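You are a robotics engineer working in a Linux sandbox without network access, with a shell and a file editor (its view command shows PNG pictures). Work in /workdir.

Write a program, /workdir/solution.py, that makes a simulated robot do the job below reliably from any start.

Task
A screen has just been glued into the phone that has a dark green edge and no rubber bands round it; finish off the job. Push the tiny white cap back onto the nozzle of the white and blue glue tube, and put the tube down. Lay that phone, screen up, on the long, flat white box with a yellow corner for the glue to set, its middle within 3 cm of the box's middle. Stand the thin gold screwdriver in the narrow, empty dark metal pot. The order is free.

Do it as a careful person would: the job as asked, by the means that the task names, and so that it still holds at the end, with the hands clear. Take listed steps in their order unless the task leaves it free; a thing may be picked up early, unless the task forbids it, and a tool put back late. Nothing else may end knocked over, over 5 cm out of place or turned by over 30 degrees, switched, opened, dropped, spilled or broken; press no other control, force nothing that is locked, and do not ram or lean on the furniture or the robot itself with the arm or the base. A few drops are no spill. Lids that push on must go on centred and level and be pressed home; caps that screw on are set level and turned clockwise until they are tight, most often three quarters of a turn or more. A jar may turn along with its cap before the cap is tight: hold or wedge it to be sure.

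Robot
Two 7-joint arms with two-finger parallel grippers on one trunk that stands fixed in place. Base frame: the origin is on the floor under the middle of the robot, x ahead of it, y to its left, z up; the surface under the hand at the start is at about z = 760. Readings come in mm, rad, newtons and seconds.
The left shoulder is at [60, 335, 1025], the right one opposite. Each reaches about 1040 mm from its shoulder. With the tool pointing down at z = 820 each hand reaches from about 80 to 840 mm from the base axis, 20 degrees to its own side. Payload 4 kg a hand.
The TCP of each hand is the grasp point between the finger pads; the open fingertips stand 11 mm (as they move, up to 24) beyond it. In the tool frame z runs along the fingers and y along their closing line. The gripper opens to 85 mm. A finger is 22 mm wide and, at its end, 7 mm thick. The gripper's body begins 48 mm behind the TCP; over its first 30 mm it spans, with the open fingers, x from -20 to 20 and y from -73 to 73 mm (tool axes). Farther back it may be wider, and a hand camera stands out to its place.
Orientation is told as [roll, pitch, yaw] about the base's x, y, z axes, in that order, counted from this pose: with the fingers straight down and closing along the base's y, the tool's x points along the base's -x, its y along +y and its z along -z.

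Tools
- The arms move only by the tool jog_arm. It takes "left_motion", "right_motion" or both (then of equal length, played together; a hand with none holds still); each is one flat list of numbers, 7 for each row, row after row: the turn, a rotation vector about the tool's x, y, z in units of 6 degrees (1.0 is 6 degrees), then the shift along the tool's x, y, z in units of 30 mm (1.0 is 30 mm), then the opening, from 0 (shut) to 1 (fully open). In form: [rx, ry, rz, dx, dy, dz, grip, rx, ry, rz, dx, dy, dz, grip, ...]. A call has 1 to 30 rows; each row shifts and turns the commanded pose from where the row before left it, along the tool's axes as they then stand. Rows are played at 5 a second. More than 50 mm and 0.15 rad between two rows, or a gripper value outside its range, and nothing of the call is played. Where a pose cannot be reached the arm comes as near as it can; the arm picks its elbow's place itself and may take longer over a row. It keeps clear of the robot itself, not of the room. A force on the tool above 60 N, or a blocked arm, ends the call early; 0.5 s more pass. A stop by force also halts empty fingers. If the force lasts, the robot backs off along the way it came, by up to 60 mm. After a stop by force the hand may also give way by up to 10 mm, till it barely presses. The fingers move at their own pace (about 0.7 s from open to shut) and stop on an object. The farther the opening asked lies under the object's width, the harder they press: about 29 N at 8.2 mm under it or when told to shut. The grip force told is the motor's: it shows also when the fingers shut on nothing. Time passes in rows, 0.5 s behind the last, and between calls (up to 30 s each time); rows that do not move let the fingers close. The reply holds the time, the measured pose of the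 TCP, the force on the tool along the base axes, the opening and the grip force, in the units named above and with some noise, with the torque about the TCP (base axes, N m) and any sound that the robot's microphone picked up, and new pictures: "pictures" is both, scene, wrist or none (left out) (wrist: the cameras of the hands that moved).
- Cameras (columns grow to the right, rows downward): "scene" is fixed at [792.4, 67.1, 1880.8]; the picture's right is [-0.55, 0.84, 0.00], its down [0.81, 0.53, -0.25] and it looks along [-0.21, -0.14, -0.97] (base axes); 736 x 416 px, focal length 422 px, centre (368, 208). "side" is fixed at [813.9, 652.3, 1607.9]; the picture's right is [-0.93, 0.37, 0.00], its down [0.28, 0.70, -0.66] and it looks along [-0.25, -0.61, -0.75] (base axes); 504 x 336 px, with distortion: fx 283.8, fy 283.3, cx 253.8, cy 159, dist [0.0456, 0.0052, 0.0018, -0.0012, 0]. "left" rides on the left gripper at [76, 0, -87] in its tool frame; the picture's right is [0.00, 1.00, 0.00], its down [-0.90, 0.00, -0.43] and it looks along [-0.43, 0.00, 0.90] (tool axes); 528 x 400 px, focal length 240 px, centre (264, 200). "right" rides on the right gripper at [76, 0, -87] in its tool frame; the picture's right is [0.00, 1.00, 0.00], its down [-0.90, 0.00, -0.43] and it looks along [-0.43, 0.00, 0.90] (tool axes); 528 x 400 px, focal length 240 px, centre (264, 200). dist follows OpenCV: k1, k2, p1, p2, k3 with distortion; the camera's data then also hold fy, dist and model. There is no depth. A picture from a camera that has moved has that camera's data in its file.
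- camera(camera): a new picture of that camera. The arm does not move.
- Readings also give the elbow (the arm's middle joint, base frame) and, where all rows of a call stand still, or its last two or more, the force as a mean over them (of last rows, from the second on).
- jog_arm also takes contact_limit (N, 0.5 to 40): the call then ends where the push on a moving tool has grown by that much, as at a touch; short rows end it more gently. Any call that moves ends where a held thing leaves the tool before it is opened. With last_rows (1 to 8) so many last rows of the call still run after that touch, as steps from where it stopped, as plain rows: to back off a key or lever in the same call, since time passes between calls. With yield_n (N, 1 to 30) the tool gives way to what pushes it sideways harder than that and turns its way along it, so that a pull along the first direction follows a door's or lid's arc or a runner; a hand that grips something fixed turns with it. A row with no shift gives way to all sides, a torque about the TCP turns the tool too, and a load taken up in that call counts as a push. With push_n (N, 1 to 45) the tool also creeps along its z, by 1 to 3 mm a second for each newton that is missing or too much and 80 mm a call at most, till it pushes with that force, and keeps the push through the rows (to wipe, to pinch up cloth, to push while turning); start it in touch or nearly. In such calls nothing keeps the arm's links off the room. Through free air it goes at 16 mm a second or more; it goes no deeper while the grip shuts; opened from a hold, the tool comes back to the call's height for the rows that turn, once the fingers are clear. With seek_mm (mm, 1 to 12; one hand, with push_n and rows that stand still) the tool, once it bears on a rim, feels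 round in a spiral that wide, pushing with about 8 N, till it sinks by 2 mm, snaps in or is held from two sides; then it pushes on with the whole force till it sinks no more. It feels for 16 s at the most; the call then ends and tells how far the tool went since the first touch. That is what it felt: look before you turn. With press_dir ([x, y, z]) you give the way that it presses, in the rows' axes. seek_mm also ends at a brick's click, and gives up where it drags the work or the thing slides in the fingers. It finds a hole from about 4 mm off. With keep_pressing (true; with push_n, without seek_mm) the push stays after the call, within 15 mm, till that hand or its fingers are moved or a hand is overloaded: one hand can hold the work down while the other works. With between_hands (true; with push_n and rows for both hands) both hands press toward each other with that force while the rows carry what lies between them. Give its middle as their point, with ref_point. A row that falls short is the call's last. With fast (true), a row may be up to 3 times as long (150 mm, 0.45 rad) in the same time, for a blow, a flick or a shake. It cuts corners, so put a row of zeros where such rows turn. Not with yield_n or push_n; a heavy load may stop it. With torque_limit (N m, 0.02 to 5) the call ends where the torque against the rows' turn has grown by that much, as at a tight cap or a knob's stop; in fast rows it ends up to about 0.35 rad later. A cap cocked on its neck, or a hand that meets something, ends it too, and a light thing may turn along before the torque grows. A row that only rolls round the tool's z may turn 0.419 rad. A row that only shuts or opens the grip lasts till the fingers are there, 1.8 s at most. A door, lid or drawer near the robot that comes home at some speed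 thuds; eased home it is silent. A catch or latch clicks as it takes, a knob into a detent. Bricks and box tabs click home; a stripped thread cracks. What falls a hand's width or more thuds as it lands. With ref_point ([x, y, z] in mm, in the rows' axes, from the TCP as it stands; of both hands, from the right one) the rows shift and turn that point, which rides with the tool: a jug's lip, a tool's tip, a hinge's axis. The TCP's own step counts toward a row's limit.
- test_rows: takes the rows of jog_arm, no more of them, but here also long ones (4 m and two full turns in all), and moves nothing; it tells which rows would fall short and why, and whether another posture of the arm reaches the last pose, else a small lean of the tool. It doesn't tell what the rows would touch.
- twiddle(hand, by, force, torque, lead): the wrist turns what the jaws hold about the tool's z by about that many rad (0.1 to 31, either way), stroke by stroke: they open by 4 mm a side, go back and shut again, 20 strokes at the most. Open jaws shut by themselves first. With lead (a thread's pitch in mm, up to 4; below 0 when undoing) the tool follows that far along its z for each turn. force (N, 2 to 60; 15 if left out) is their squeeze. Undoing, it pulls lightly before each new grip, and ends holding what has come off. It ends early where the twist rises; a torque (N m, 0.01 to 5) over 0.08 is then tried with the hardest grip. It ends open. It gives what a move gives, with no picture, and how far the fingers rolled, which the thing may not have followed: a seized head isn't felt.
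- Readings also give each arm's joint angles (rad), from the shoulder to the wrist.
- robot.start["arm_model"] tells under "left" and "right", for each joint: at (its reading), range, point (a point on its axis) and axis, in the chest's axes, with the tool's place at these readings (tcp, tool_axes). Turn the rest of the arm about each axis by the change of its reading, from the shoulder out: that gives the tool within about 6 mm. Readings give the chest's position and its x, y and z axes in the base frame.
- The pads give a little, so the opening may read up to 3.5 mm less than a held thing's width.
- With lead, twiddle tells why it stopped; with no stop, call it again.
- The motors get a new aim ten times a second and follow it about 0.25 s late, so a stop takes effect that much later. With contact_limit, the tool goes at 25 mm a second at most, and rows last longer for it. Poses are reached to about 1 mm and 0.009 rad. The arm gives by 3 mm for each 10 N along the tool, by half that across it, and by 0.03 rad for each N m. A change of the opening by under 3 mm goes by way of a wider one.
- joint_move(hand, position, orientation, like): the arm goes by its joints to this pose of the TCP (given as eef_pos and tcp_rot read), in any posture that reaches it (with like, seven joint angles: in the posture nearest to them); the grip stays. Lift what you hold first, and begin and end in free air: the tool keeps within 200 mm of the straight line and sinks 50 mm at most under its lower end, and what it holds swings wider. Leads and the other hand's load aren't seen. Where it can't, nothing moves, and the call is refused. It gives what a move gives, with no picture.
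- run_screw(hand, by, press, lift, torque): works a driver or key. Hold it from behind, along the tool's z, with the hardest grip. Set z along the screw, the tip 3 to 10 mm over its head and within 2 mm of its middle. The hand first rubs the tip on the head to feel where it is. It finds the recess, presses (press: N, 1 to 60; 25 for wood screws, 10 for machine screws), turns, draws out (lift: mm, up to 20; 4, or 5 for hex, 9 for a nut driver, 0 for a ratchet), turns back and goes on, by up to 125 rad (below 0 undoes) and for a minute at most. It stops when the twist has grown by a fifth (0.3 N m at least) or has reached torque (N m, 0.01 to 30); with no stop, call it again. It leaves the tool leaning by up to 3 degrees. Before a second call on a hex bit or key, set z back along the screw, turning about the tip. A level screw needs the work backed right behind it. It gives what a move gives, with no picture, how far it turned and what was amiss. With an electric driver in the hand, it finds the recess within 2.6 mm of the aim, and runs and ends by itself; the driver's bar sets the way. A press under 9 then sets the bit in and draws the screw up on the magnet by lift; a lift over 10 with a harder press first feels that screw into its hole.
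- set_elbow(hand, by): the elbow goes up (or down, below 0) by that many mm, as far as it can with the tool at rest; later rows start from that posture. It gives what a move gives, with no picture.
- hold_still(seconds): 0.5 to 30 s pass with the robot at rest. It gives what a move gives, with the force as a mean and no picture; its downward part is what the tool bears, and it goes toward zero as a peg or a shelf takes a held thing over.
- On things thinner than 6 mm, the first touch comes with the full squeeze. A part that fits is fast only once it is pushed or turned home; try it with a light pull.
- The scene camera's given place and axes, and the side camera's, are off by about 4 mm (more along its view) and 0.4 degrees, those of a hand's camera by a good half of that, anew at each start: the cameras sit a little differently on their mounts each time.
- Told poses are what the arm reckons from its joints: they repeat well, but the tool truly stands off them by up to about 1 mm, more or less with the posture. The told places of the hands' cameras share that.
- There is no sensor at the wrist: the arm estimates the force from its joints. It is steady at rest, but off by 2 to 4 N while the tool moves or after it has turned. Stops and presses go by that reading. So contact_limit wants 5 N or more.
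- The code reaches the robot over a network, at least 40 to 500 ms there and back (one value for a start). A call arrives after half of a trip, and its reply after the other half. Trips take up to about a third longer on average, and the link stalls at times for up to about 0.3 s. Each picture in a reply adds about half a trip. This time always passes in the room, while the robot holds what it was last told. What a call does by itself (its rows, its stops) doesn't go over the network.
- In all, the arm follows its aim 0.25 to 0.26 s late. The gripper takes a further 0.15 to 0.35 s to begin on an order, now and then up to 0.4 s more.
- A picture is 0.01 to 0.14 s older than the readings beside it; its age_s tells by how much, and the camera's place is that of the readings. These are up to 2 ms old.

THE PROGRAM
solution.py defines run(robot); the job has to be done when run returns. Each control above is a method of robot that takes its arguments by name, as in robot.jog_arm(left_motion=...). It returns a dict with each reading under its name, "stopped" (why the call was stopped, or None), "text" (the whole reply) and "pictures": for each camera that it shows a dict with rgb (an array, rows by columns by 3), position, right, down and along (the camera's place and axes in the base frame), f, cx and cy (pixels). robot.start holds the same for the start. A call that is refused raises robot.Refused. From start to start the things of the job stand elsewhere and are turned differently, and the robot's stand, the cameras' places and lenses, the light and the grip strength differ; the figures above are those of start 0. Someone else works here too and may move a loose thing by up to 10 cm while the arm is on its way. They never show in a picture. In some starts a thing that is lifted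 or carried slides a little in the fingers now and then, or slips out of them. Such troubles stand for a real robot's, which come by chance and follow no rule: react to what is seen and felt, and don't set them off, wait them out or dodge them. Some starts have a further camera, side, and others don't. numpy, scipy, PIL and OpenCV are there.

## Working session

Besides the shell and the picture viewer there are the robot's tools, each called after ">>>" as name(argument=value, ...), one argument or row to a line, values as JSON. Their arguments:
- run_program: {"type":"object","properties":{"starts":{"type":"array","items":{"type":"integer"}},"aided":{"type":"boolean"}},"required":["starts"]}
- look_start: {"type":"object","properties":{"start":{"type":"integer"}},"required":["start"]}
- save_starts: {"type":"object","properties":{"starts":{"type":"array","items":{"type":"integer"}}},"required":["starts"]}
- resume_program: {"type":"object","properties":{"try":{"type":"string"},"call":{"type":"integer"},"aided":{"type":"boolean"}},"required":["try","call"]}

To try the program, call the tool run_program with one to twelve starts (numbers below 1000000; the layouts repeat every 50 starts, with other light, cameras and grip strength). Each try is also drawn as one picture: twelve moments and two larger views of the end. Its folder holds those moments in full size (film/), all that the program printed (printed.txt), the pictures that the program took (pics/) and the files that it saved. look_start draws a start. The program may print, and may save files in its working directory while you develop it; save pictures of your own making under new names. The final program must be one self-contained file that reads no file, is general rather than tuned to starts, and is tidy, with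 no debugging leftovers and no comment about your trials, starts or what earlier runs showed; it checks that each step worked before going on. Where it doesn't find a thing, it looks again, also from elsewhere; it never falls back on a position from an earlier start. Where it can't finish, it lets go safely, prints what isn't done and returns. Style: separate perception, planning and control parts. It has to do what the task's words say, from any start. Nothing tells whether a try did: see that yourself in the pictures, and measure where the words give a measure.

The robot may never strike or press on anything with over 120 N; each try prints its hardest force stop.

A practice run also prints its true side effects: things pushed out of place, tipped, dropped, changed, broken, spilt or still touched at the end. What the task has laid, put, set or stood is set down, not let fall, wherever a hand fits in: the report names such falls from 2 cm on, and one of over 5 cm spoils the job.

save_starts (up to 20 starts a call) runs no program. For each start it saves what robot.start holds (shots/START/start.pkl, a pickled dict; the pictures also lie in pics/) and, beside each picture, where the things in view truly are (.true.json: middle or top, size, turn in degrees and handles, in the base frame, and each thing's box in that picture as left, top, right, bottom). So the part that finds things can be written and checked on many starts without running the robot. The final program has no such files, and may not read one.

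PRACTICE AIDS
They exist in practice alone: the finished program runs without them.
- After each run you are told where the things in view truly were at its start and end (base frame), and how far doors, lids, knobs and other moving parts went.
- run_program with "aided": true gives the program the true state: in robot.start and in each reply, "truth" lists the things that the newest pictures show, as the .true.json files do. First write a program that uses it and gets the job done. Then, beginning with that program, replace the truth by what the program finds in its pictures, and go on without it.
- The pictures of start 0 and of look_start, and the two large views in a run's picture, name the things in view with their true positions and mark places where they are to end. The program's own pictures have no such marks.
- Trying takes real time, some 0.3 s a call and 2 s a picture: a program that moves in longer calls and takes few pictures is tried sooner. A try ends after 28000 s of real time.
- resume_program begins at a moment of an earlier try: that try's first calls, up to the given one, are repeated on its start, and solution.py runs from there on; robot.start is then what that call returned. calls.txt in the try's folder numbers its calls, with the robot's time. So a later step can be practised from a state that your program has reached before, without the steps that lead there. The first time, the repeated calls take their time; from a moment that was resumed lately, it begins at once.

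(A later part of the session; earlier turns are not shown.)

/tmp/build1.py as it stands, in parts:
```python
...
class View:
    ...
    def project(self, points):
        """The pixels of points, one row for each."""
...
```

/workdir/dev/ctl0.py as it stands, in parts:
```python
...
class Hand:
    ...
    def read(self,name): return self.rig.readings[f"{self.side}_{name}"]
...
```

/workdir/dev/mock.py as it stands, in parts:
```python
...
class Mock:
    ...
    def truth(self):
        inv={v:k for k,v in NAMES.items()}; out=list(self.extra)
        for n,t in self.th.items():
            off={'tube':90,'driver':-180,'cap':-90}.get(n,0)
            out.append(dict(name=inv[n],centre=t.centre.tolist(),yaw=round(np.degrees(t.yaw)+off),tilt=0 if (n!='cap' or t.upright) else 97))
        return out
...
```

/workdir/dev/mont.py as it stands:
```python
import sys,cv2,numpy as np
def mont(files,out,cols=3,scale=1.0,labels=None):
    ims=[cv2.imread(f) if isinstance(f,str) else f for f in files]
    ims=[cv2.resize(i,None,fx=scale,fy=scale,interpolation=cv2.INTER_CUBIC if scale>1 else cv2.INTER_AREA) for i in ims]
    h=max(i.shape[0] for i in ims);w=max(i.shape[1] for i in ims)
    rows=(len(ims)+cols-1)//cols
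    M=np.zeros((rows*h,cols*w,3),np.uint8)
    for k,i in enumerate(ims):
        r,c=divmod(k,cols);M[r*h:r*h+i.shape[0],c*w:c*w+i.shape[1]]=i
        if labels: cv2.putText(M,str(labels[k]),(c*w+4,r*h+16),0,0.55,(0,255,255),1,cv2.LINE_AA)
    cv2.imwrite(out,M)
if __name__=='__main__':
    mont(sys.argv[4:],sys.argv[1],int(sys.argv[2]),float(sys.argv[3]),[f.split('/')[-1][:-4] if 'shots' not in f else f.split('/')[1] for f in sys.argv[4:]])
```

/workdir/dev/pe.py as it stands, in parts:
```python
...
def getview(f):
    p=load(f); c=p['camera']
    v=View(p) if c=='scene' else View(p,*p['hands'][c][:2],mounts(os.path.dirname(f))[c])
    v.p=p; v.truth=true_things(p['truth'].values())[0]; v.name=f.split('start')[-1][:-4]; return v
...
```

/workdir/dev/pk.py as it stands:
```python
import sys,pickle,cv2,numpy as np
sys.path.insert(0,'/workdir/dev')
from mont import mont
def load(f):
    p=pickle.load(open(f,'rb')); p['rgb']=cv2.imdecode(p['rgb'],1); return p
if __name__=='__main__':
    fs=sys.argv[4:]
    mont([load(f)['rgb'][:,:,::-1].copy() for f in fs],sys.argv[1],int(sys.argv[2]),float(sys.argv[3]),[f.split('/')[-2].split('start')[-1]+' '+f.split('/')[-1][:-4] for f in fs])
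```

```bash
cd /workdir; cat src/12_eyes.py; cat dev/log.py dev/pe.py dev/build.sh dev/ts.sh
```

```text
class Chart:
    """The colour cues of several views, laid onto level planes over a part of the bench. Rows run along x."""

    STEP = 2.0

    def __init__(self, views, low, high, near_edge=None):
        self.views, self.layers = views, {}
        self.places = np.stack(np.meshgrid(*[np.arange(a, b, self.STEP) for a, b in zip(low, high)], indexing="ij"), -1)
        self.inset = np.full(self.places.shape[:2], np.inf)
        if near_edge:
            self.inset = Bench.DEPTH / 2 - np.abs(self.places[..., 0] - near_edge - Bench.DEPTH / 2)
        self.on_wood = self.inset > 2

    def readings(self, cue, height):
        """What each view shows of a cue, and how much that counts: 1 for the nearest, 0 beyond the wood."""
        points = np.dstack([self.places, np.full(self.on_wood.shape, BENCH_Z + height)])
        values, nearness, seen = [], [], []
        for view in self.views:
            pixels = view.project(points).reshape(self.places.shape)
            values.append(sample(view.cues[cue], pixels))
            nearness.append(np.linalg.norm(points - view.position, axis=2) ** -3)
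            seen.append(sample(view.open, pixels, cv2.BORDER_CONSTANT) * self.on_wood)
        return np.array(values), nearness / np.max(nearness, 0) * seen

    def layer(self, cue, height):
        """The mean of a cue over the views, weighted by how well it is known, and that weight."""
        if (cue, height) not in self.layers:
            values, weights = self.readings(cue, height)
            total = np.maximum(weights.sum(0), 0.9)
            self.layers[cue, height] = np.float32([(values * weights).sum(0), weights.sum(0)] / total)
        return self.layers[cue, height]

    def match(self, name, yaw, base):
        """How well a thing's marks agree with the views at each place, from 0 to 1."""
        shares, least_seen = [], 0.9 if name == "cap" else 0.55
        for cue, present, height, points in MARKS[name]:
            cells = np.rint(points @ turn(Z, yaw)[:2, :2].T / self.STEP).astype(int)
            half = np.abs(cells).max(0)
            kernel = np.zeros(2 * half + 1, np.float32)
            np.add.at(kernel, tuple((cells + half).T), 1 / len(cells))
            value, known = self.layer(cue, base + height)
            agreeing, seen = (cv2.filter2D(image, -1, kernel, borderType=cv2.BORDER_CONSTANT)
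                              for image in (value if present else known - value, known))
            shares.append((agreeing + 0.02) / (seen + 0.04) if shares else agreeing / np.maximum(seen, least_seen))
        return np.prod(np.maximum(shares, 0), 0) ** (2 / len(shares))

    def candidates(self, name, yaws, bases, bias):
        """The places, apart from each other, where a thing's marks agree best, as (place, yaw, agreement)."""
        scores = np.max([[self.match(name, yaw, base) for yaw in yaws] for base in bases], 0)
        best = (scores.max(0) + bias) * (self.on_wood & (self.inset > (14 if name == "pot" else 6)))
        while True:
            row, column = np.unravel_index(best.argmax(), best.shape)
            yield self.places[row, column], yaws[scores[:, row, column].argmax()], best[row, column]
            best[np.linalg.norm(self.places - self.places[row, column], axis=2) < SIZES[name][0] / 4 + 12] = 0

    def patches(self, spread):
        """The patches where the wood is covered in all views, as glare does not do, each with its box.

        A spread over 1 bridges small gaps.
        """
        wood, weights = self.readings("wood", 5)
        counted = weights > 0.2
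        covered = ((ndimage.minimum_filter(wood, (1, spread, spread)) < 0.5) | ~counted).all(0) & counted.any(0)
        labels, count = ndimage.label(covered & ndimage.binary_erosion(self.on_wood, iterations=4))
        for label in range(1, count + 1):
            centre, extents, angle = cv2.minAreaRect(np.float32(self.places[labels == label]))
            height = 12 if min(extents) < 50 else 30
            yield labels == label, Thing("clutter", frame([*centre, BENCH_Z + height / 2], turn(Z, np.radians(angle))),
                                         (extents[0] + 5, extents[1] + 5, height))

    def larger_than(self, size):
        """The places that are covered by something clearly larger than this."""
        cells = [cells for cells, box in self.patches(3) if max(box.size) > size[0] + 27 or min(box.size[:2]) > size[1] + 24]
        return ndimage.binary_dilation(np.any([*cells, np.zeros_like(self.on_wood)], 0))


def settled(thing, support, margin):
    """A thing that rests on the bench, raised and tilted as far as it overlaps a support that is grown by a margin."""
    points = filled(*((2, 2) if thing.name == "cap" else thing.size[:2])) @ turn(Z, thing.yaw)[:2, :2].T
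    over = support.distance(np.insert(points + thing.centre[:2], 2, support.centre[2], 1)) < margin
    if not over.any():
        return thing
    heights = over * (support.corners()[:, 2].max() - BENCH_Z)
    rise, *slope = optimize.linprog([1, 0, 0], -np.insert(points, 0, 1, 1), -heights, bounds=(None, None)).x
    tilt = axes_from([-slope[0], -slope[1], 1], X)
    return thing.at(frame(thing.centre + Z * rise, tilt @ thing.pose[:3, :3]))


def refined(thing, views):
    """The thing, slid and turned a little so that its outline fits the views, and how well it then does."""
    along, across, swing = LEEWAYS[thing.name]
    ahead = heading(thing.yaw)
    ways = twists([ahead * along, np.cross(Z, ahead) * across], [Z * swing] if swing and not thing.upright else [])
    pose, quality = fit_outline(SHAPES[thing.name], thing.pose, views, ways)
    return thing.at(pose), quality


def resting_fits(flat, support, views):
    """Yields the refined thing as it would lie on the bench, and as it would lie on or against a support."""
    fit = refined(flat, views)
    if not (support and settled(fit[0], support, -2.5).raised):
        yield fit
    if support and (raised := settled(flat, support, 5)).raised:
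        for margin in (2, 0.5):
            raised = refined(raised, views)[0]
            raised = settled(flat.resting(raised.centre, raised.yaw), support, margin)
        yield refined(raised, views)


def postures(name, place, yaw):
    """The ways in which a thing may rest on the bench where its marks were found."""
    if name == "cap":
        return [Thing.standing(name, place)] + [Thing.lying(name, place, k * np.pi / 4) for k in range(8)]
    reversed_too = [Thing.lying(name, place - 10 * heading(yaw)[:2], yaw + np.pi)] if name == "tube" else []
    return [Thing.lying(name, place, yaw)] + reversed_too


def cue_at(views, cue, points):
    """The mean of a cue over those of the points that are in sight, in which nearer views count for more."""
    total, seen = 0.0, 1e-12
    for view in views:
        pixels = view.project(points)[None]
        weights = sample(view.open, pixels, cv2.BORDER_CONSTANT) / np.linalg.norm(points - view.position, axis=1) ** 3
        total, seen = total + (weights * sample(view.cues[cue], pixels)).sum(), seen + weights.sum()
    return total / seen


def cap_is_on(tube, views, expected):
    """Whether the nozzle ends in something pale that is wider than its needle."""
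    def pale(aside):
        return cue_at(views, "pale", apply(tube.pose, np.insert(area(range(55, 62), (-aside, aside)), 2, 0, 1)))

    NOTE("on", tube, pale(3.5), pale(11))
    return pale(3.5) - pale(11) > (0.36 if expected else 0.46)


def driver_is_in(pot, views):
    """Whether a handle, as warm in colour as gold or wood, leans out of the pot in some direction."""
    foot = pot.centre - Z * pot.size[2] / 2
    handles = [foot + Z * POT_FLOOR + np.outer(range(76, 98), unit(Z + heading(yaw) * slope)) - heading(yaw) * back
               for yaw in np.radians(range(0, 360, 15)) for slope, back in ((0.05, 0), (0.15, 0), (0.25, 6), (0.33, 12))]
    NOTE("in", pot, max(cue_at(views, "gold", handle) + cue_at(views, "wood", handle) for handle in handles), 0)
    return max(cue_at(views, "gold", handle) + cue_at(views, "wood", handle) for handle in handles) > 0.4


class Eyes:
    """Finds the things in pictures and keeps the Bench up to date with what a survey shows."""

    # The yaws, in degrees, at which each thing is looked for.
    YAWS = {"box": range(0, 180, 5), "phone": range(0, 180, 5), "tube": range(0, 360, 8), "pot": [0],
            "driver": range(0, 360, 4), "cap": [0]}
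    # The least agreement of its marks, and the least quality of its outline, at which a thing counts as seen.
    LEAST = {"box": (0.45, 0.2), "phone": (0.45, 0.2), "tube": (0.45, 0.2), "pot": (0.45, 0.15),
             "driver": (0.48, 0.1), "cap": (0.65, 0.17)}
    # What each thing may have come to lie on.
    SUPPORTS = {"phone": "box", "tube": "phone", "driver": "phone", "cap": "phone"}

    def __init__(self, bench):
        self.bench = bench
        self.mount_errors = {}
        self.misses = []

    def view(self, side, picture, tool, gap=FULL_GAP):
        return View(picture, tool, gap, self.mount_errors[side])

    def find_near_edge(self, views):
        chart = Chart(views, (350, -300), (1100, 300))
        wood, known = chart.layer("wood", 0)
        profile = (2 * wood - known).sum(1) / np.maximum(known.sum(1), 50)
        band = np.ones(15)
        template = np.concatenate([-band, band, np.full(int(Bench.DEPTH / 2) - 2 * len(band), 0.2), band, -band])
        self.bench.near_edge = chart.places[np.correlate(profile, template).argmax() + len(band), 0, 0] - 1

    def search(self, name, chart, support):
        """The thing where it fits best, or None. The place where it was last seen has the benefit of a doubt."""
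        best, most, before = None, 0.0, self.bench.things.get(name)
        bases = [0, support.size[2]] if support and name == "phone" else [0]
        aside = -np.interp(np.abs(chart.places[..., 1]), [350, 550, 620], [0, 0.12, 0.6])
        candidates = chart.candidates(name, np.radians(self.YAWS[name]), bases, aside)
        for place, yaw, agreement in itertools.islice(candidates, 6 if name == "cap" else 3):
            for flat in postures(name, place, yaw) if agreement > self.LEAST[name][0] else ():
                for thing, quality in resting_fits(flat, support, chart.views):
                    NOTE(name, thing, agreement, quality)
                    familiar = before and np.linalg.norm(place - before.centre[:2]) < 12
                    score = agreement ** 3 * quality * (0.6 if self.was_missed(thing) else 1.5 if familiar else 1)
                    if quality > self.LEAST[name][1] and score > most:
                        best, most = thing, score
        return best

    def survey(self, shots):
        """Finds everything anew. The shots of each side are pictures, with the poses of the wide open hand."""
        for side in shots.keys() - self.mount_errors.keys():
            self.mount_errors[side] = mount_error(shots[side])
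        views = [self.view(side, *shot) for side in shots for shot in shots[side]]
        self.find_near_edge(views)
        bench, things = self.bench, {}

        def chart_of_the_rest(support=None):
            known = [thing for thing in things.values() if thing is not support]
            if bench.capped and "tube" in things:
                known.append(Thing("cap", cap_seat(things["tube"].pose), SIZES["cap"]))
            return Chart([view.without(known, [support] if support else []) for view in views],
                         (bench.near_edge - 50, -670), (bench.near_edge + Bench.DEPTH + 50, 670), bench.near_edge)

        for name in self.YAWS:
            if {"cap": bench.capped, "driver": bench.potted}.get(name):
                continue
            support = things.get(self.SUPPORTS.get(name))
            chart = chart_of_the_rest(support)
            if name in ("driver", "cap"):
                chart.on_wood &= ~chart_of_the_rest().larger_than(SIZES[name])
            if thing := self.search(name, chart, support):
                things[name] = thing
                if name == "tube":
                    bench.capped = cap_is_on(thing, views, bench.capped)
        bench.things = things
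        bench.clutter = [box for _, box in chart_of_the_rest().patches(1) if max(box.size) > 28 and min(box.size) > 10]

    def was_missed(self, thing):
        """Whether a close look has once failed to find the thing at this place."""
        return any(miss.name == thing.name and np.linalg.norm(miss.centre - thing.centre) < 15 for miss in self.misses)

    def find_again(self, thing, view):
        """The thing as it now lies if a close look shows it about where it was, else None."""
        reach, middle = thing.size[0] / 2, thing.centre[:2]
        chart = Chart([view], middle - 2 * reach - 20, middle + 2 * reach + 20, self.bench.near_edge)
        away = np.linalg.norm(chart.places - middle, axis=2)
        base = thing.centre[2] - thing.resting(middle, 0).centre[2]
        place, _, agreement = next(chart.candidates(thing.name, thing.yaw + np.radians([0, -4, 4]), [base],
                                                    np.where(away < reach, -0.002 * away, -1)))
        if np.linalg.norm(place - middle) > 12 or agreement < self.LEAST[thing.name][0]:
            NOTE(thing.name, thing, agreement, 0, np.linalg.norm(place - middle))
            self.misses.append(thing)
            return None
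        guesses = {1.15: [thing, thing.at(shifted(thing.pose, [*place - middle, 0]))]}
        if thing.name == "cap":
            guesses[1.0] = [other.at(shifted(other.pose, Z * base)) for other in postures("cap", place, 0)]
        fits = [(quality * trust, found) for trust in guesses
                for found, quality in (refined(guess, [view]) for guess in guesses[trust])]
        quality, found = max(fits, key=lambda fit: fit[0])
        NOTE(thing.name, found, agreement, quality, np.linalg.norm(place - middle), fits)
        return found

    def is_still_there(self, thing, view):
        """Whether the pot or the box, of which little is in sight, shows where it was.

        A survey that has found it there again after such a doubt has the last word.
        """
        cue, _, height, points = MARKS[thing.name][1]
        points = np.insert(points, 2, height - thing.size[2] / 2, 1)
        if thing.name == "pot":
            points = np.vstack([points + Z * up for up in (0, 12, 24, 32)])
        NOTE(thing.name, thing, cue_at([view], cue, apply(thing.pose, points)), refined(thing, [view])[1], 0)
        if cue_at([view], cue, apply(thing.pose, points)) > 0.55 or self.was_missed(thing):
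            return True
        self.misses.append(thing)
        return False


def find_held(thing, view):
    """A held thing as it now sits in the fingers, which keep it centred while it may slide and turn between them."""
    x, y, z = view.tool[:3, :3].T
    pivot = frame(apply(view.tool, [0, 0, 15]), thing.pose[:3, :3])
    offset = np.linalg.inv(pivot) @ thing.pose
    ways = twists([5 * x, 5 * z, 2 * y], [0.08 * y] + ([0.08 * z] if thing.name == "tube" else []))
    pose, quality = fit_outline([apply(offset, part) for part in SHAPES[thing.name]], pivot, [view], ways)
    NOTE(thing.name, thing, quality)
    return thing.at(shifted(pose, y * (y @ (pivot - pose)[:3, 3])) @ offset) if quality > 0.11 else thing


# ---- dev only: logging and picture saving
import os,sys,time,traceback
LOGF=None; TRUTH={}; STATE=dict(n=0,job=None,tag='')
def log(*a):
    print(*a,file=LOGF,flush=True)
def true_of(name):
    return next((t for t in TRUTH.values() if NAMES.get(t['name'])==name),None)
def off(thing):
    t=true_of(thing.name)
    if not t: return f"{thing.centre.round()}"
    tt=true_things([t])[0][thing.name]
    return f"{thing.centre.round()} err {(thing.centre-t['centre']).round(1)} yaw {np.degrees(thing.yaw):.0f}/{np.degrees(tt.yaw):.0f} tilt {np.degrees(np.arccos(min(1,thing.pose[2,2]))):.0f}/{t.get('tilt')}"
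def NOTE(key,thing,*nums):
    if sys._getframe(1).f_code.co_name!='search' and LOGF: log('     .',sys._getframe(1).f_code.co_name,key,off(thing),*[round(float(n),2) for n in nums[:3]])
_run=run
def run(robot):
    global LOGF
    LOGF=open('log.txt','w')
    for t in robot.start.get('truth',[]) or []: TRUTH[t['name']]=t
    job=Job(robot); STATE['job']=job; rig=job.rig; call=rig.call
    def logged(control,**a):
        r=call(control,**a)
        for t in r.get('truth',[]) or []: TRUTH[t['name']]=t
        if control!='camera':
            h=[s for s in SIDES if s+'_motion' in a or a.get('hand')==s]
            extra=[l[:150] for l in r['text'].split('\n') if not l.startswith(('left_','right_','chest','time_s','left joints','right joints'))]
            if not h: log(f"  {r['time_s']:.0f} {control}",*extra)
            for s in h:
                H=job.hands[s]; inh=''
                for G in job.hands.values():
                    t=G.load and true_of(G.load.name)
                    if t and t in (r.get('truth') or []): inh+=f" [{G.load.name} {(apply(np.linalg.inv(G.pose),t['centre'])-G.load.centre).round(0)} y{t['yaw']} t{t['tilt']}]"
                log(f"  {r['time_s']:.0f} {s[0]} {control[:4]} {H.pose[:3,3].round(1)} gap {H.gap} F {H.reading('wrist_force')} q {H.joints.round(1)}",inh,*extra)
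        return r
    rig.call=logged
    pic=rig.picture
    def picture(c):
        p0=pic(c); p=dict(p0); p['truth']=dict(TRUTH); p['hands']={s:(h.pose,h.gap,h.load and (h.load.name,h.load.pose)) for s,h in job.hands.items()}
        p['rgb']=cv2.imencode('.png',p['rgb'])[1]; p['camera']=c; p['near_edge']=job.bench.near_edge
        p['bench']={n:t.pose for n,t in job.bench.things.items()}
        fr=sys._getframe(1)
        if fr.f_code.co_name=='look': fr=fr.f_back
        nm=fr.f_code.co_name; tag={'locate':'check'}.get(nm,nm)+(fr.f_locals['name'] if nm=='locate' else fr.f_locals['hand'].load.name if nm=='regard_load' else '')
        pickle.dump(p,open(f"{STATE['n']:03d}_{tag}_{c}.pkl",'wb')); log('   pic',STATE['n'],tag,c); STATE['n']+=1
        return p0
    rig.picture=picture
    for nm in ('pick','put','draw_near','recover','cap_tube','stand_driver','lay_phone','return_tube','survey','holds','inspect'):
        def wrapf(nm=nm,f=getattr(job,nm)):
            def g(*a,**k):
                d=''
                if nm=='pick': d=f"{a[0].thing.name} {a[0].side} lean {np.degrees(np.arccos(-a[0].tool[2,2])):.0f}"
                if nm=='recover': d=str(a[0])
                if nm=='holds': l0=a[0].pose
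                log(nm.upper(),d); r=f(*a,**k)
                if nm=='holds': log('HOLDS',r,rig.sounds)
                if nm=='survey':
                    b=job.bench; log('   = edge',b.near_edge,'capped',b.capped,'potted',b.potted,'missing',b.missing,'clutter',len(b.clutter),'mount',{s:e.round(1).tolist() for s,e in job.eyes.mount_errors.items()})
                    for t in b.things.values(): log('   =',t.name,off(t))
                return r
            return g
        setattr(job,nm,wrapf())
    if 'hook' in globals(): hook(job)
    try: job.run()
    except Exception as e:
        log(traceback.format_exc()); print('CRASH',repr(e)[:100])
"""offline perception helpers"""
import sys,glob,pickle,os,time
sys.path.insert(0,'/workdir/dev')
import numpy as np,cv2
from mont import mont
from pk import load
_src=''.join(open(f).read() for f in sorted(glob.glob('/workdir/src/*.py'))+['/workdir/dev/truth.py'])
open('/tmp/build%d.py'%(os.getpid()%2),'w').write(_src); exec(compile(_src,'/tmp/build%d.py'%(os.getpid()%2),'exec'))
RUNS=sorted(glob.glob('/workdir/runs/013_start*')+glob.glob('/workdir/runs/016_start*'))
def intool(p):
    T=p['hands'][p['camera']][0]; q=dict(p); q['position']=apply(np.linalg.inv(T),p['position'])
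    for k in('right','down','along'): q[k]=np.array(p[k])@T[:3,:3]
    return q
def draw(view,parts,img=None,sc=1,col=(0,255,0),hid=()):
    if img is None: img=cv2.resize(np.uint8(255*(view.image[:,:,::-1]/255).clip(0,1)**0.8),None,fx=sc,fy=sc,interpolation=cv2.INTER_CUBIC)
    pts,_=view.outline(parts,hid)
    for u in (view.project(pts)+0.5)*sc-0.5: cv2.circle(img,(int(round(u[0])),int(round(u[1]))),0 if sc<3 else 1,col,-1)
    return img
_ME={}
def mounts(r):
    f=f'{r}/mount.npy'
    if r not in _ME:
        if not os.path.exists(f):
            np.save(f,[mount_error([(p,p['hands'][s][0]) for p in map(load,sorted(glob.glob(f'{r}/*survey_{s}.pkl'))[:3])]) for s in SIDES])
        _ME[r]=dict(zip(SIDES,np.load(f)))
    return _ME[r]
def getview(f):
    p=load(f); c=p['camera']
    v=View(p) if c=='scene' else View(p,*p['hands'][c][:2],mounts(os.path.dirname(f))[c])
    v.p=p; v.truth=true_things(p['truth'].values())[0]; v.name=f.split('start')[-1][:-4]; return v
def crop(view,parts,sc,size,others=()):
    img=draw(view,parts,sc=sc)
    for o in others: img=draw(view,o,img,sc,(0,0,255))
    c=((view.project(np.vstack(parts)).min(0)+view.project(np.vstack(parts)).max(0))/2+0.5)*sc
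    return cv2.getRectSubPix(img,size,(float(c[0]),float(c[1])))
def world(t): return [apply(t.pose,p) for p in SHAPES[t.name]]
NOTES=[]
def NOTE(*a): NOTES.append(a)
def surveys(r):
    fs=sorted(glob.glob(f'{r}/*survey_*.pkl'),key=lambda f:int(os.path.basename(f)[:3]))
    return [fs[i:i+7] for i in range(0,len(fs)-6,7)]
def do_survey(fs,gain=1):
    ps=[load(f) for f in fs]; eyes=Eyes(Bench())
    for p in ps: p['rgb']=np.uint8((p['rgb']*np.float32(gain)).clip(0,255))
    if gain==1: eyes.mount_errors=dict(mounts(os.path.dirname(fs[0])))
    eyes.survey({s:[(p,p['hands'][s][0]) for p in ps if p['camera']==s] for s in SIDES}); return eyes,ps
cat src/*.py dev/truth.py dev/log.py $1 > solution.py
export OMP_NUM_THREADS=1 OPENBLAS_NUM_THREADS=1; rm -f /tmp/ts_$1_*; python3 dev/ts.py $1 0 2 $2 & python3 dev/ts.py $1 1 2 $2; wait; python3 dev/tsr.py $1
```

```bash
cd /workdir; sed -n 1,75p runs/019_start8/log.txt | cut -c1-230
```

```text
  112 l join [439.6 429.3 999.9] gap 85.2 F [0.8, -0.6, 0.4] q [-0.3  0.1 -0.   1.9 -0.1  0.9  0.3] 
  113 r join [ 440.3 -430.2  999.6] gap 85.2 F [0.9, 0.5, 1.7] q [-0.3  0.1 -0.   1.9 -0.1  0.9  0.3] 
SURVEY 
   pic 0 survey scene
  117 l jog_ [526.1 130.2 994.6] gap 85.2 F [0.5, 0.9, 0.7] q [ 0.4  0.3 -0.2  1.8  0.4  0.7 -0.8] 
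   pic 1 survey left
  120 l jog_ [558.8 265.6 990.1] gap 85.2 F [1.1, 0.3, 1.7] q [ 0.4  0.2  0.2  2.2  0.9  0.1 -1. ] 
   pic 2 survey left
  124 l jog_ [526.2 400.3 993.8] gap 85.2 F [0.9, 0.3, 2.0] q [-0.6  0.2 -0.5  1.9  0.   0.6  0.1] 
   pic 3 survey left
  127 l jog_ [ 439.8  430.5 1000.3] gap 85.2 F [0.6, 0.1, 0.8] q [-0.7  0.1 -0.5  1.9  0.   0.9  0.3] 
  131 r jog_ [ 525.8 -129.8  994.9] gap 85.2 F [-1.4, -1.0, 1.2] q [ 0.4  0.3 -0.2  1.8  0.4  0.7 -0.8] 
   pic 4 survey right
  134 r jog_ [ 558.5 -264.9  990. ] gap 85.2 F [-1.5, -0.2, 1.4] q [ 0.4  0.2  0.2  2.2  0.9  0.1 -1.1] 
   pic 5 survey right
  138 r jog_ [ 525.1 -400.   993.6] gap 85.2 F [-2.6, -3.0, 2.1] q [-0.7  0.2 -0.6  1.9  0.1  0.6  0.1] 
   pic 6 survey right
  141 r jog_ [ 440.1 -430.3 1000.6] gap 85.2 F [-1.4, -0.8, 1.5] q [-0.8  0.2 -0.6  1.9  0.   0.9  0.2] 
     . cap_is_on on [652.  30. 768.] err [0.4 0.6 0. ] yaw 179/179 tilt 6/84 0.41 0.09
   = edge 517.0 capped False potted False missing [] clutter 3 mount {'right': [-0.0, -1.0, 3.4], 'left': [1.7, -0.2, -0.0]}
   = box [593. 411. 769.] err [-0.2 -0.5  0. ] yaw 100/-80 tilt 0/0
   = phone [753. 294. 764.] err [-1. -1.  0.] yaw 90/-90 tilt 0/0
   = tube [652.  30. 768.] err [0.4 0.6 0. ] yaw 179/179 tilt 6/84
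   = pot [749. -46. 795.] err [ 0.4 -0.8  0. ] yaw -0/81 tilt 0/0
   = driver [556. 100. 764.] err [-1.6  2.8  0. ] yaw 106/106 tilt 0/0
   = cap [ 638. -116.  765.] err [-0.7 -0.6 -0.3] yaw 78/-178 tilt 7/107
CAP_TUBE 
INSPECT 
  157 r jog_ [ 607.3 -115.8  827.8] gap 85.2 F [-0.4, -2.3, 0.4] q [ 0.4  0.7 -0.1  1.8  0.8  0.4 -1.2] 
   pic 7 checkcap right
     . find_again cap [ 639. -115.  765.] err [ 0.1 -0.2 -0.3] yaw 81/-178 tilt 7/107 0.98 0.36 0.0
PICK tube left lean 15
  168 r jog_ [ 440.2 -430.2 1000. ] gap 85.2 F [-0.4, 0.4, -0.3] q [-0.8  0.2 -0.6  1.9  0.1  0.9  0.2] 
  172 l jog_ [638.7  30.5 843.7] gap 56.4 F [1.8, 0.2, 1.6] q [ 0.4  0.9 -0.3  1.3  0.5  0.9 -0.8] 
   pic 8 checktube left
     . find_again tube [652.  29. 768.] err [0.3 0.4 0. ] yaw -180/179 tilt 6/84 0.93 0.5 0.0
  175 l jog_ [637.9  29.7 809.5] gap 56.4 F [0.7, 0.2, 1.3] q [ 0.4  0.9 -0.3  1.3  0.5  0.8 -0.9] 
   pic 9 checktube left
     . find_again tube [652.  30. 768.] err [0.5 0.6 0. ] yaw -180/179 tilt 6/84 0.92 0.47 2.0
  179 l jog_ [637.8  29.2 784.5] gap 56.4 F [0.8, -0.9, 0.0] q [ 0.4  0.9 -0.3  1.3  0.5  0.7 -0.9] 
  181 l jog_ [637.7  29.4 785.5] gap 35.2 F [0.4, -1.0, 0.5] q [ 0.4  0.9 -0.3  1.3  0.5  0.7 -0.9] 
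  183 l jog_ [638.4  29.1 820.3] gap 35.2 F [0.3, -0.8, -1.3] q [ 0.4  0.9 -0.3  1.3  0.5  0.8 -0.9]  [tube [-0.  0. -0.] y-91.0 t84]
  194 l jog_ [627.2  25.6 877.6] gap 35.2 F [-1.2, -1.7, 0.1] q [ 0.2  0.9 -0.3  1.2 -0.2  1.  -1.8]  [tube [-0. -0. -0.] y-5.0 t45]
PICK cap right lean 45
  198 r jog_ [ 637.6 -124.3  841.7] gap 30.4 F [-0.5, -0.8, 0.9] q [-0.5  1.2 -1.1  1.5  0.3  0.7  1.2]  [tube [ 0. -0.  0.] y-5.0 t45]
   pic 10 checkcap right
     . find_again cap [ 639. -115.  765.] err [-0.5 -0.4 -0.3] yaw 83/-178 tilt 7/107 0.95 0.36 2.83
  201 r jog_ [ 636.7 -124.5  807.3] gap 30.4 F [0.5, -0.2, 2.3] q [-0.5  1.3 -1.1  1.4  0.3  0.7  1.2]  [tube [ 0. -0.  0.] y-5.0 t45]
   pic 11 checkcap right
     . find_again cap [ 639. -115.  765.] err [ 0.2 -0.5 -0.3] yaw 80/-178 tilt 7/107 0.96 0.28 2.0
  205 r jog_ [ 637.7 -124.3  784.5] gap 30.4 F [-2.0, -0.1, 0.8] q [-0.5  1.3 -1.   1.5  0.4  0.6  1.2]  [tube [ 0. -0.  0.] y-5.0 t45]
  207 r jog_ [ 638.  -125.1  784.9] gap 10.9 F [0.0, -3.2, 2.2] q [-0.5  1.3 -1.   1.5  0.4  0.6  1.2]  [tube [ 0. -0.  0.] y-5.0 t46]
  210 r jog_ [ 637.7 -124.8  817.8] gap 10.9 F [-0.2, -2.4, 0.0] q [-0.5  1.2 -1.1  1.5  0.3  0.6  1.2]  [tube [ 0. -0.  0.] y-5.0 t46] [cap [ 0. -0. -2.] y38.0 t108]
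   pic 12 regard_loadcap right
     . find_held cap [ 639. -115.  798.] err [ 0.4  0.7 -0.4] yaw 80/129 tilt 7/108 0.27
  216 r jog_ [ 575.5 -122.9  871.8] gap 10.9 F [-2.3, -0.3, -1.1] q [ 0.4  1.2  0.1  0.5 -0.1  2.  -0.7]  [tube [ 0. -0. -0.] y-5.0 t45] [cap [ 2. -0. -1.] y-164.0 t40]
  222 r jog_ [621.6 -78.9 927.2] gap 10.9 F [0.5, -1.8, -2.8] q [-0.7  1.6 -1.1  1.6 -0.8  0.7 -0.8]  [tube [-0. -0.  0.] y-5.0 t45] [cap [ 3.  1. -1.] y91.0 t34]
   pic 13 regard_loadtube left
     . find_held tube [627.  26. 854.] err [ 0.2  0.1 -0. ] yaw -90/-95 tilt 45/45 0.43
  224 r jog_ [620.9 -57.  906.4] gap 10.9 F [2.9, -0.3, -2.0] q [-0.6  1.6 -1.1  1.6 -0.8  0.7 -0.8]  [tube [-1. -0. -0.] y-5.0 t45] [cap [ 3.  0. -1.] y91.0 t34]
  226 r jog_ [621.3 -47.3 896.2] gap 10.9 F [0.6, 0.0, -1.9] q [-0.6  1.6 -1.1  1.6 -0.8  0.7 -0.8]  [tube [-1. -0. -0.] y-5.0 t45] [cap [ 3.  0. -2.] y91.0 t34]
  229 r jog_ [623.  -25.7 875.6] gap 10.9 F [0.1, -1.8, 1.5] q [-0.6  1.7 -1.1  1.5 -0.9  0.7 -0.7]  [tube [-1.  0. -1.] y-5.0 t47] [cap [ 3. -0. -2.] y91.0 t41] stopped in row 9 (right hand): the force on the tool changed by as m
HOLDS 
  231 r jog_ [621.3 -28.6 878.3] gap 10.9 F [-0.8, 1.2, 2.0] q [-0.6  1.7 -1.1  1.5 -0.9  0.7 -0.7]  [tube [-0. -0. -1.] y-5.0 t46] [cap [ 3.  0. -2.] y91.0 t41]
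  233 r jog_ [621.6 -25.3 874.4] gap 10.9 F [1.3, -2.6, 0.4] q [-0.6  1.7 -1.1  1.5 -0.9  0.7 -0.7]  [tube [-1. -0. -0.] y-5.0 t47] [cap [ 3.  0. -3.] y91.0 t41]
HOLDS False []
  236 r jog_ [621.  -74.7 923.9] gap 10.9 F [0.2, -2.9, -0.8] q [-0.7  1.6 -1.1  1.6 -0.9  0.7 -0.8]  [tube [-1. -0. -1.] y-5.0 t46] [cap [ 3. -0. -3.] y90.0 t40]
  238 l jog_ [627.7  25.  878.3] gap 34.9 F [-0.7, -2.1, 0.0] q [ 0.2  0.9 -0.3  1.2 -0.2  1.  -1.8]  [tube [-0. -1. -0.] y-5.0 t45] [cap [ 3. -0. -2.] y90.0 t40]
  240 l jog_ [626.5  25.3 876.7] gap 34.9 F [-0.4, -1.5, -0.4] q [ 0.2  0.9 -0.3  1.2 -0.2  1.  -1.8]  [tube [-1. -0. -1.] y-6.0 t45] [cap [ 3. -0. -2.] y90.0 t40]
  245 r jog_ [ 576.  -120.4  871.4] gap 10.9 F [-3.0, -1.6, -2.7] q [ 0.3  1.2 -0.4  0.5  0.3  2.  -0.8]  [tube [-1. -0. -1.] y-6.0 t45] [cap [ 2.  0. -2.] y-168.0 t36]
  250 r jog_ [ 636.9 -124.9  817.7] gap 10.9 F [0.4, -2.3, -0.9] q [-0.6  1.4 -1.3  1.5  0.7  0.7  0.9]  [tube [-1. -0. -1.] y-6.0 t45] [cap [ 2. -0. -2.] y26.0 t102]
   pic 14 regard_loadcap right
     . find_held cap [ 638. -116.  796.] err [ 0.3 -0.3 -3.1] yaw 81/116 tilt 7/101 0.31
  256 r jog_ [ 574.  -122.4  872.8] gap 10.9 F [-1.2, -0.5, -2.2] q [ 0.3  1.2 -0.4  0.5  0.3  2.  -0.8]  [tube [-1. -0. -1.] y-6.0 t46] [cap [ 3.  0. -2.] y-168.0 t35]
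  262 r jog_ [620.8 -78.  927. ] gap 10.9 F [-1.3, -2.5, 0.7] q [-0.7  1.6 -1.1  1.6 -0.9  0.8 -0.8]  [tube [-1. -0. -1.] y-6.0 t46] [cap [ 3. -0. -2.] y91.0 t42]
```

```bash
cd /workdir; sed -n 76,105p runs/019_start8/log.txt | cut -c1-260; python3 - <<'E'
import sys; sys.path.insert(0,'dev')
from pk import load
for f in ['runs/019_start8/011_checkcap_right.pkl','runs/019_start8/012_regard_loadcap_right.pkl','runs/019_start8/013_regard_loadtube_left.pkl']:
    p=load(f)
    for k,t in p['truth'].items():
        if 'cap' in k or 'glue' in k: print(k,t)
E
```

```text
   pic 15 regard_loadtube left
     . find_held tube [626.  26. 853.] err [ 0.5  0.4 -0.7] yaw -90/-96 tilt 45/46 0.45
  265 r jog_ [620.  -57.7 906.2] gap 10.9 F [1.4, -1.7, 0.3] q [-0.6  1.6 -1.1  1.6 -0.9  0.7 -0.7]  [tube [-1. -0. -1.] y-6.0 t46] [cap [ 2.  0. -2.] y91.0 t42]
  266 r jog_ [620.4 -47.5 896. ] gap 10.9 F [1.4, -2.0, -0.9] q [-0.6  1.6 -1.1  1.6 -0.9  0.7 -0.7]  [tube [-1. -0. -1.] y-6.0 t46] [cap [ 3. -0. -1.] y91.0 t42]
  270 r jog_ [621.4 -24.5 872.9] gap 10.9 F [-0.7, -0.6, 0.0] q [-0.6  1.7 -1.1  1.5 -0.9  0.7 -0.7]  [tube [-0. -1. -1.] y-5.0 t47] [cap [ 3. -0. -2.] y91.0 t42] stopped in row 9 (right hand): the force on the tool changed by as much as was asked; the command
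HOLDS 
  272 r jog_ [620.4 -28.2 876.2] gap 10.9 F [1.4, 1.0, 0.5] q [-0.6  1.7 -1.1  1.5 -0.9  0.7 -0.7]  [tube [-1.  0. -1.] y-5.0 t47] [cap [ 2. -0. -2.] y91.0 t42]
  274 r jog_ [620.5 -24.8 873. ] gap 10.9 F [-1.2, -2.4, 0.8] q [-0.6  1.7 -1.1  1.5 -0.9  0.7 -0.7]  [tube [-1. -0. -1.] y-5.0 t47] [cap [ 2. -0. -2.] y91.0 t42]
HOLDS False []
  276 r jog_ [620.1 -56.9 905.9] gap 0.0 F [-1.8, -2.1, 0.7] q [-0.6  1.6 -1.1  1.6 -0.9  0.7 -0.7]  [tube [-0.  0. -1.] y-5.0 t47] [cap [203.  98. 259.] y-32.0 t114] stopped in row 8 (right hand): the held thing left the tool; the commanded pose is now the me
RECOVER the cap is not in the fingers
  283 r jog_ [ 439.8 -428.8  999.7] gap 0.0 F [-4.6, -0.1, -0.1] q [-1.2  0.3 -1.1  1.9  0.3  0.9 -0. ]  [tube [-1.  0. -1.] y-6.0 t47] heard: thud, thud
  285 r jog_ [ 439.6 -428.8  999.3] gap 85.2 F [-3.6, -0.5, -2.2] q [-1.2  0.3 -1.1  1.9  0.3  0.9 -0. ]  [tube [-1.  0. -0.] y-6.0 t47]
  289 r join [ 440.  -429.8  999.7] gap 85.2 F [-5.3, 0.8, -0.4] q [-0.3  0.1 -0.   1.9 -0.1  0.9  0.3]  [tube [-1.  0. -0.] y-6.0 t47]
PUT 
  294 l jog_ [630.9 120.  813.7] gap 34.3 F [0.3, -1.0, -0.6] q [ 0.2  0.8 -0.3  1.5  0.6  0.7 -0.8]  [tube [-1.  0.  0.] y-91.0 t85]
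  297 l jog_ [631.5 120.2 787. ] gap 34.3 F [-0.6, 0.9, 3.0] q [ 0.2  0.9 -0.3  1.5  0.6  0.6 -0.8]  [tube [-2.  0. -0.] y-91.0 t85]
  298 hold_still
  300 l jog_ [631.3 120.  784.5] gap 55.9 F [0.0, -0.3, -0.9] q [ 0.2  0.9 -0.3  1.5  0.6  0.6 -0.8] 
  303 l jog_ [630.6 120.2 844.7] gap 55.9 F [-0.3, 0.5, 0.5] q [ 0.2  0.8 -0.3  1.5  0.5  0.7 -0.8] 
  307 l jog_ [ 440.2  430.7 1000.6] gap 55.9 F [-0.8, 0.8, -1.3] q [-0.8  0.2 -0.6  1.9  0.   0.9  0.2] 
  309 l jog_ [ 440.4  430.5 1000.5] gap 85.2 F [-1.1, 0.8, -1.3] q [-0.8  0.2 -0.6  1.9  0.   0.9  0.2] 
SURVEY 
  312 l jog_ [516.1 180.3 983.1] gap 85.2 F [0.5, 1.3, 1.3] q [-0.   0.3 -0.6  1.9  0.6  0.7 -0.9] 
   pic 16 survey left
  315 l jog_ [548.6 314.8 979.6] gap 85.2 F [0.8, 2.8, 0.2] q [-0.   0.2 -0.1  2.2  1.1  0.  -1.1] 
   pic 17 survey left
  319 l jog_ [515.9 450.2 983.7] gap 84.8 F [0.7, 0.3, 1.4] q [-1.2  0.4 -1.1  1.9  0.5  0.6 -0.2] 
   pic 18 survey left
  322 l jog_ [ 439.9  429.8 1000. ] gap 85.2 F [0.9, 0.2, 0.3] q [-1.3  0.3 -1.2  1.9  0.4  1.  -0.1] 
glue tube {'name': 'glue tube', 'centre': [627.0, 26.0, 854.0], 'size': [42.0, 24.0, 102.0], 'yaw': -5.0, 'tilt': 45, 'foot_top_z': [808.0, 900.0]}
glue cap {'name': 'glue cap', 'centre': [639.0, -115.0, 765.0], 'size': [11.0, 11.0, 18.0], 'yaw': 92.0, 'tilt': 107, 'foot_top_z': [757.0, 773.0]}
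glue tube {'name': 'glue tube', 'centre': [627.0, 26.0, 854.0], 'size': [42.0, 24.0, 102.0], 'yaw': -5.0, 'tilt': 46, 'foot_top_z': [808.0, 900.0]}
glue cap {'name': 'glue cap', 'centre': [639.0, -116.0, 798.0], 'size': [11.0, 11.0, 18.0], 'yaw': 39.0, 'tilt': 108, 'foot_top_z': [789.0, 808.0]}
glue tube {'name': 'glue tube', 'centre': [627.0, 26.0, 854.0], 'size': [42.0, 24.0, 102.0], 'yaw': -5.0, 'tilt': 45, 'foot_top_z': [808.0, 900.0]}
glue cap {'name': 'glue cap', 'centre': [626.0, -60.0, 936.0], 'size': [11.0, 11.0, 18.0], 'yaw': 91.0, 'tilt': 34, 'foot_top_z': [926.0, 947.0]}
```

```bash
cd /workdir; cat > /tmp/v1.py <<'E'
exec(open('dev/pe.py').read())
ims=[]
for f in ['runs/019_start8/011_checkcap_right.pkl','runs/019_start8/012_regard_loadcap_right.pkl','runs/019_start8/013_regard_loadtube_left.pkl','runs/018_start23/014_checkcap_right.pkl','runs/018_start23/015_regard_loadcap_right.pkl','runs/018_start23/016_regard_loadtube_left.pkl']:
    v=getview(f); img=np.uint8(v.p['rgb'][:,:,::-1])
    c=v.project(v.truth['cap'].centre)[0]
    ims.append(cv2.resize(cv2.getRectSubPix(img,(120,120),(float(c[0]),float(c[1]))),None,fx=4,fy=4,interpolation=cv2.INTER_CUBIC))
cv2.imwrite('/tmp/a.png',np.vstack([np.hstack(ims[:3]),np.hstack(ims[3:])]))
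E
python3 /tmp/v1.py; cat dev/truth.py
```

```text
import json,glob,pickle
NAMES={'glue tube':'tube','glue cap':'cap','pentalobe screwdriver':'driver','green phone':'phone','screen box':'box','steel pot':'pot'}
def true_things(lst):
    out={};clutter=[]
    for t in lst:
        n=NAMES.get(t['name']); c=np.array(t['centre']); y=np.radians(t.get('yaw',0))
        if n=='tube': th=Thing.lying(n,c,y-np.pi/2); th.pose[2,3]=c[2]
        elif n=='cap':
            th=Thing.standing(n,c) if t['tilt']<45 else Thing.lying(n,c,y+np.pi/2); th.pose[2,3]=c[2]
        elif n=='driver':
            th=Thing.lying(n,c,y+np.pi); th.pose[2,3]=c[2]
        elif n: th=Thing.lying(n,c,y); th.pose[2,3]=c[2]
        else:
            if t['name']=='watch display': clutter.append(Thing('clutter',frame([*c[:2],772]),(40,46,24)))
            continue
        out[n]=th
    return out,clutter
def start_truth(s):
    th={}
    for f in glob.glob(f'/workdir/shots/{s}/pics/*.true.json'):
        for t in json.load(open(f))['things']: th[t['name']]=t
    c=np.array(th['glue tube']['centre']); o=np.round((c-[650,-61,768])/50)*50
    th.setdefault('glue cap',dict(name='glue cap',centre=list(o+[630,-150,769]),yaw=-90,tilt=0))
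    th.setdefault('watch display',dict(name='watch display',centre=list(o+[620,-280,764]),yaw=-90,tilt=0))
    return list(th.values()),o
```

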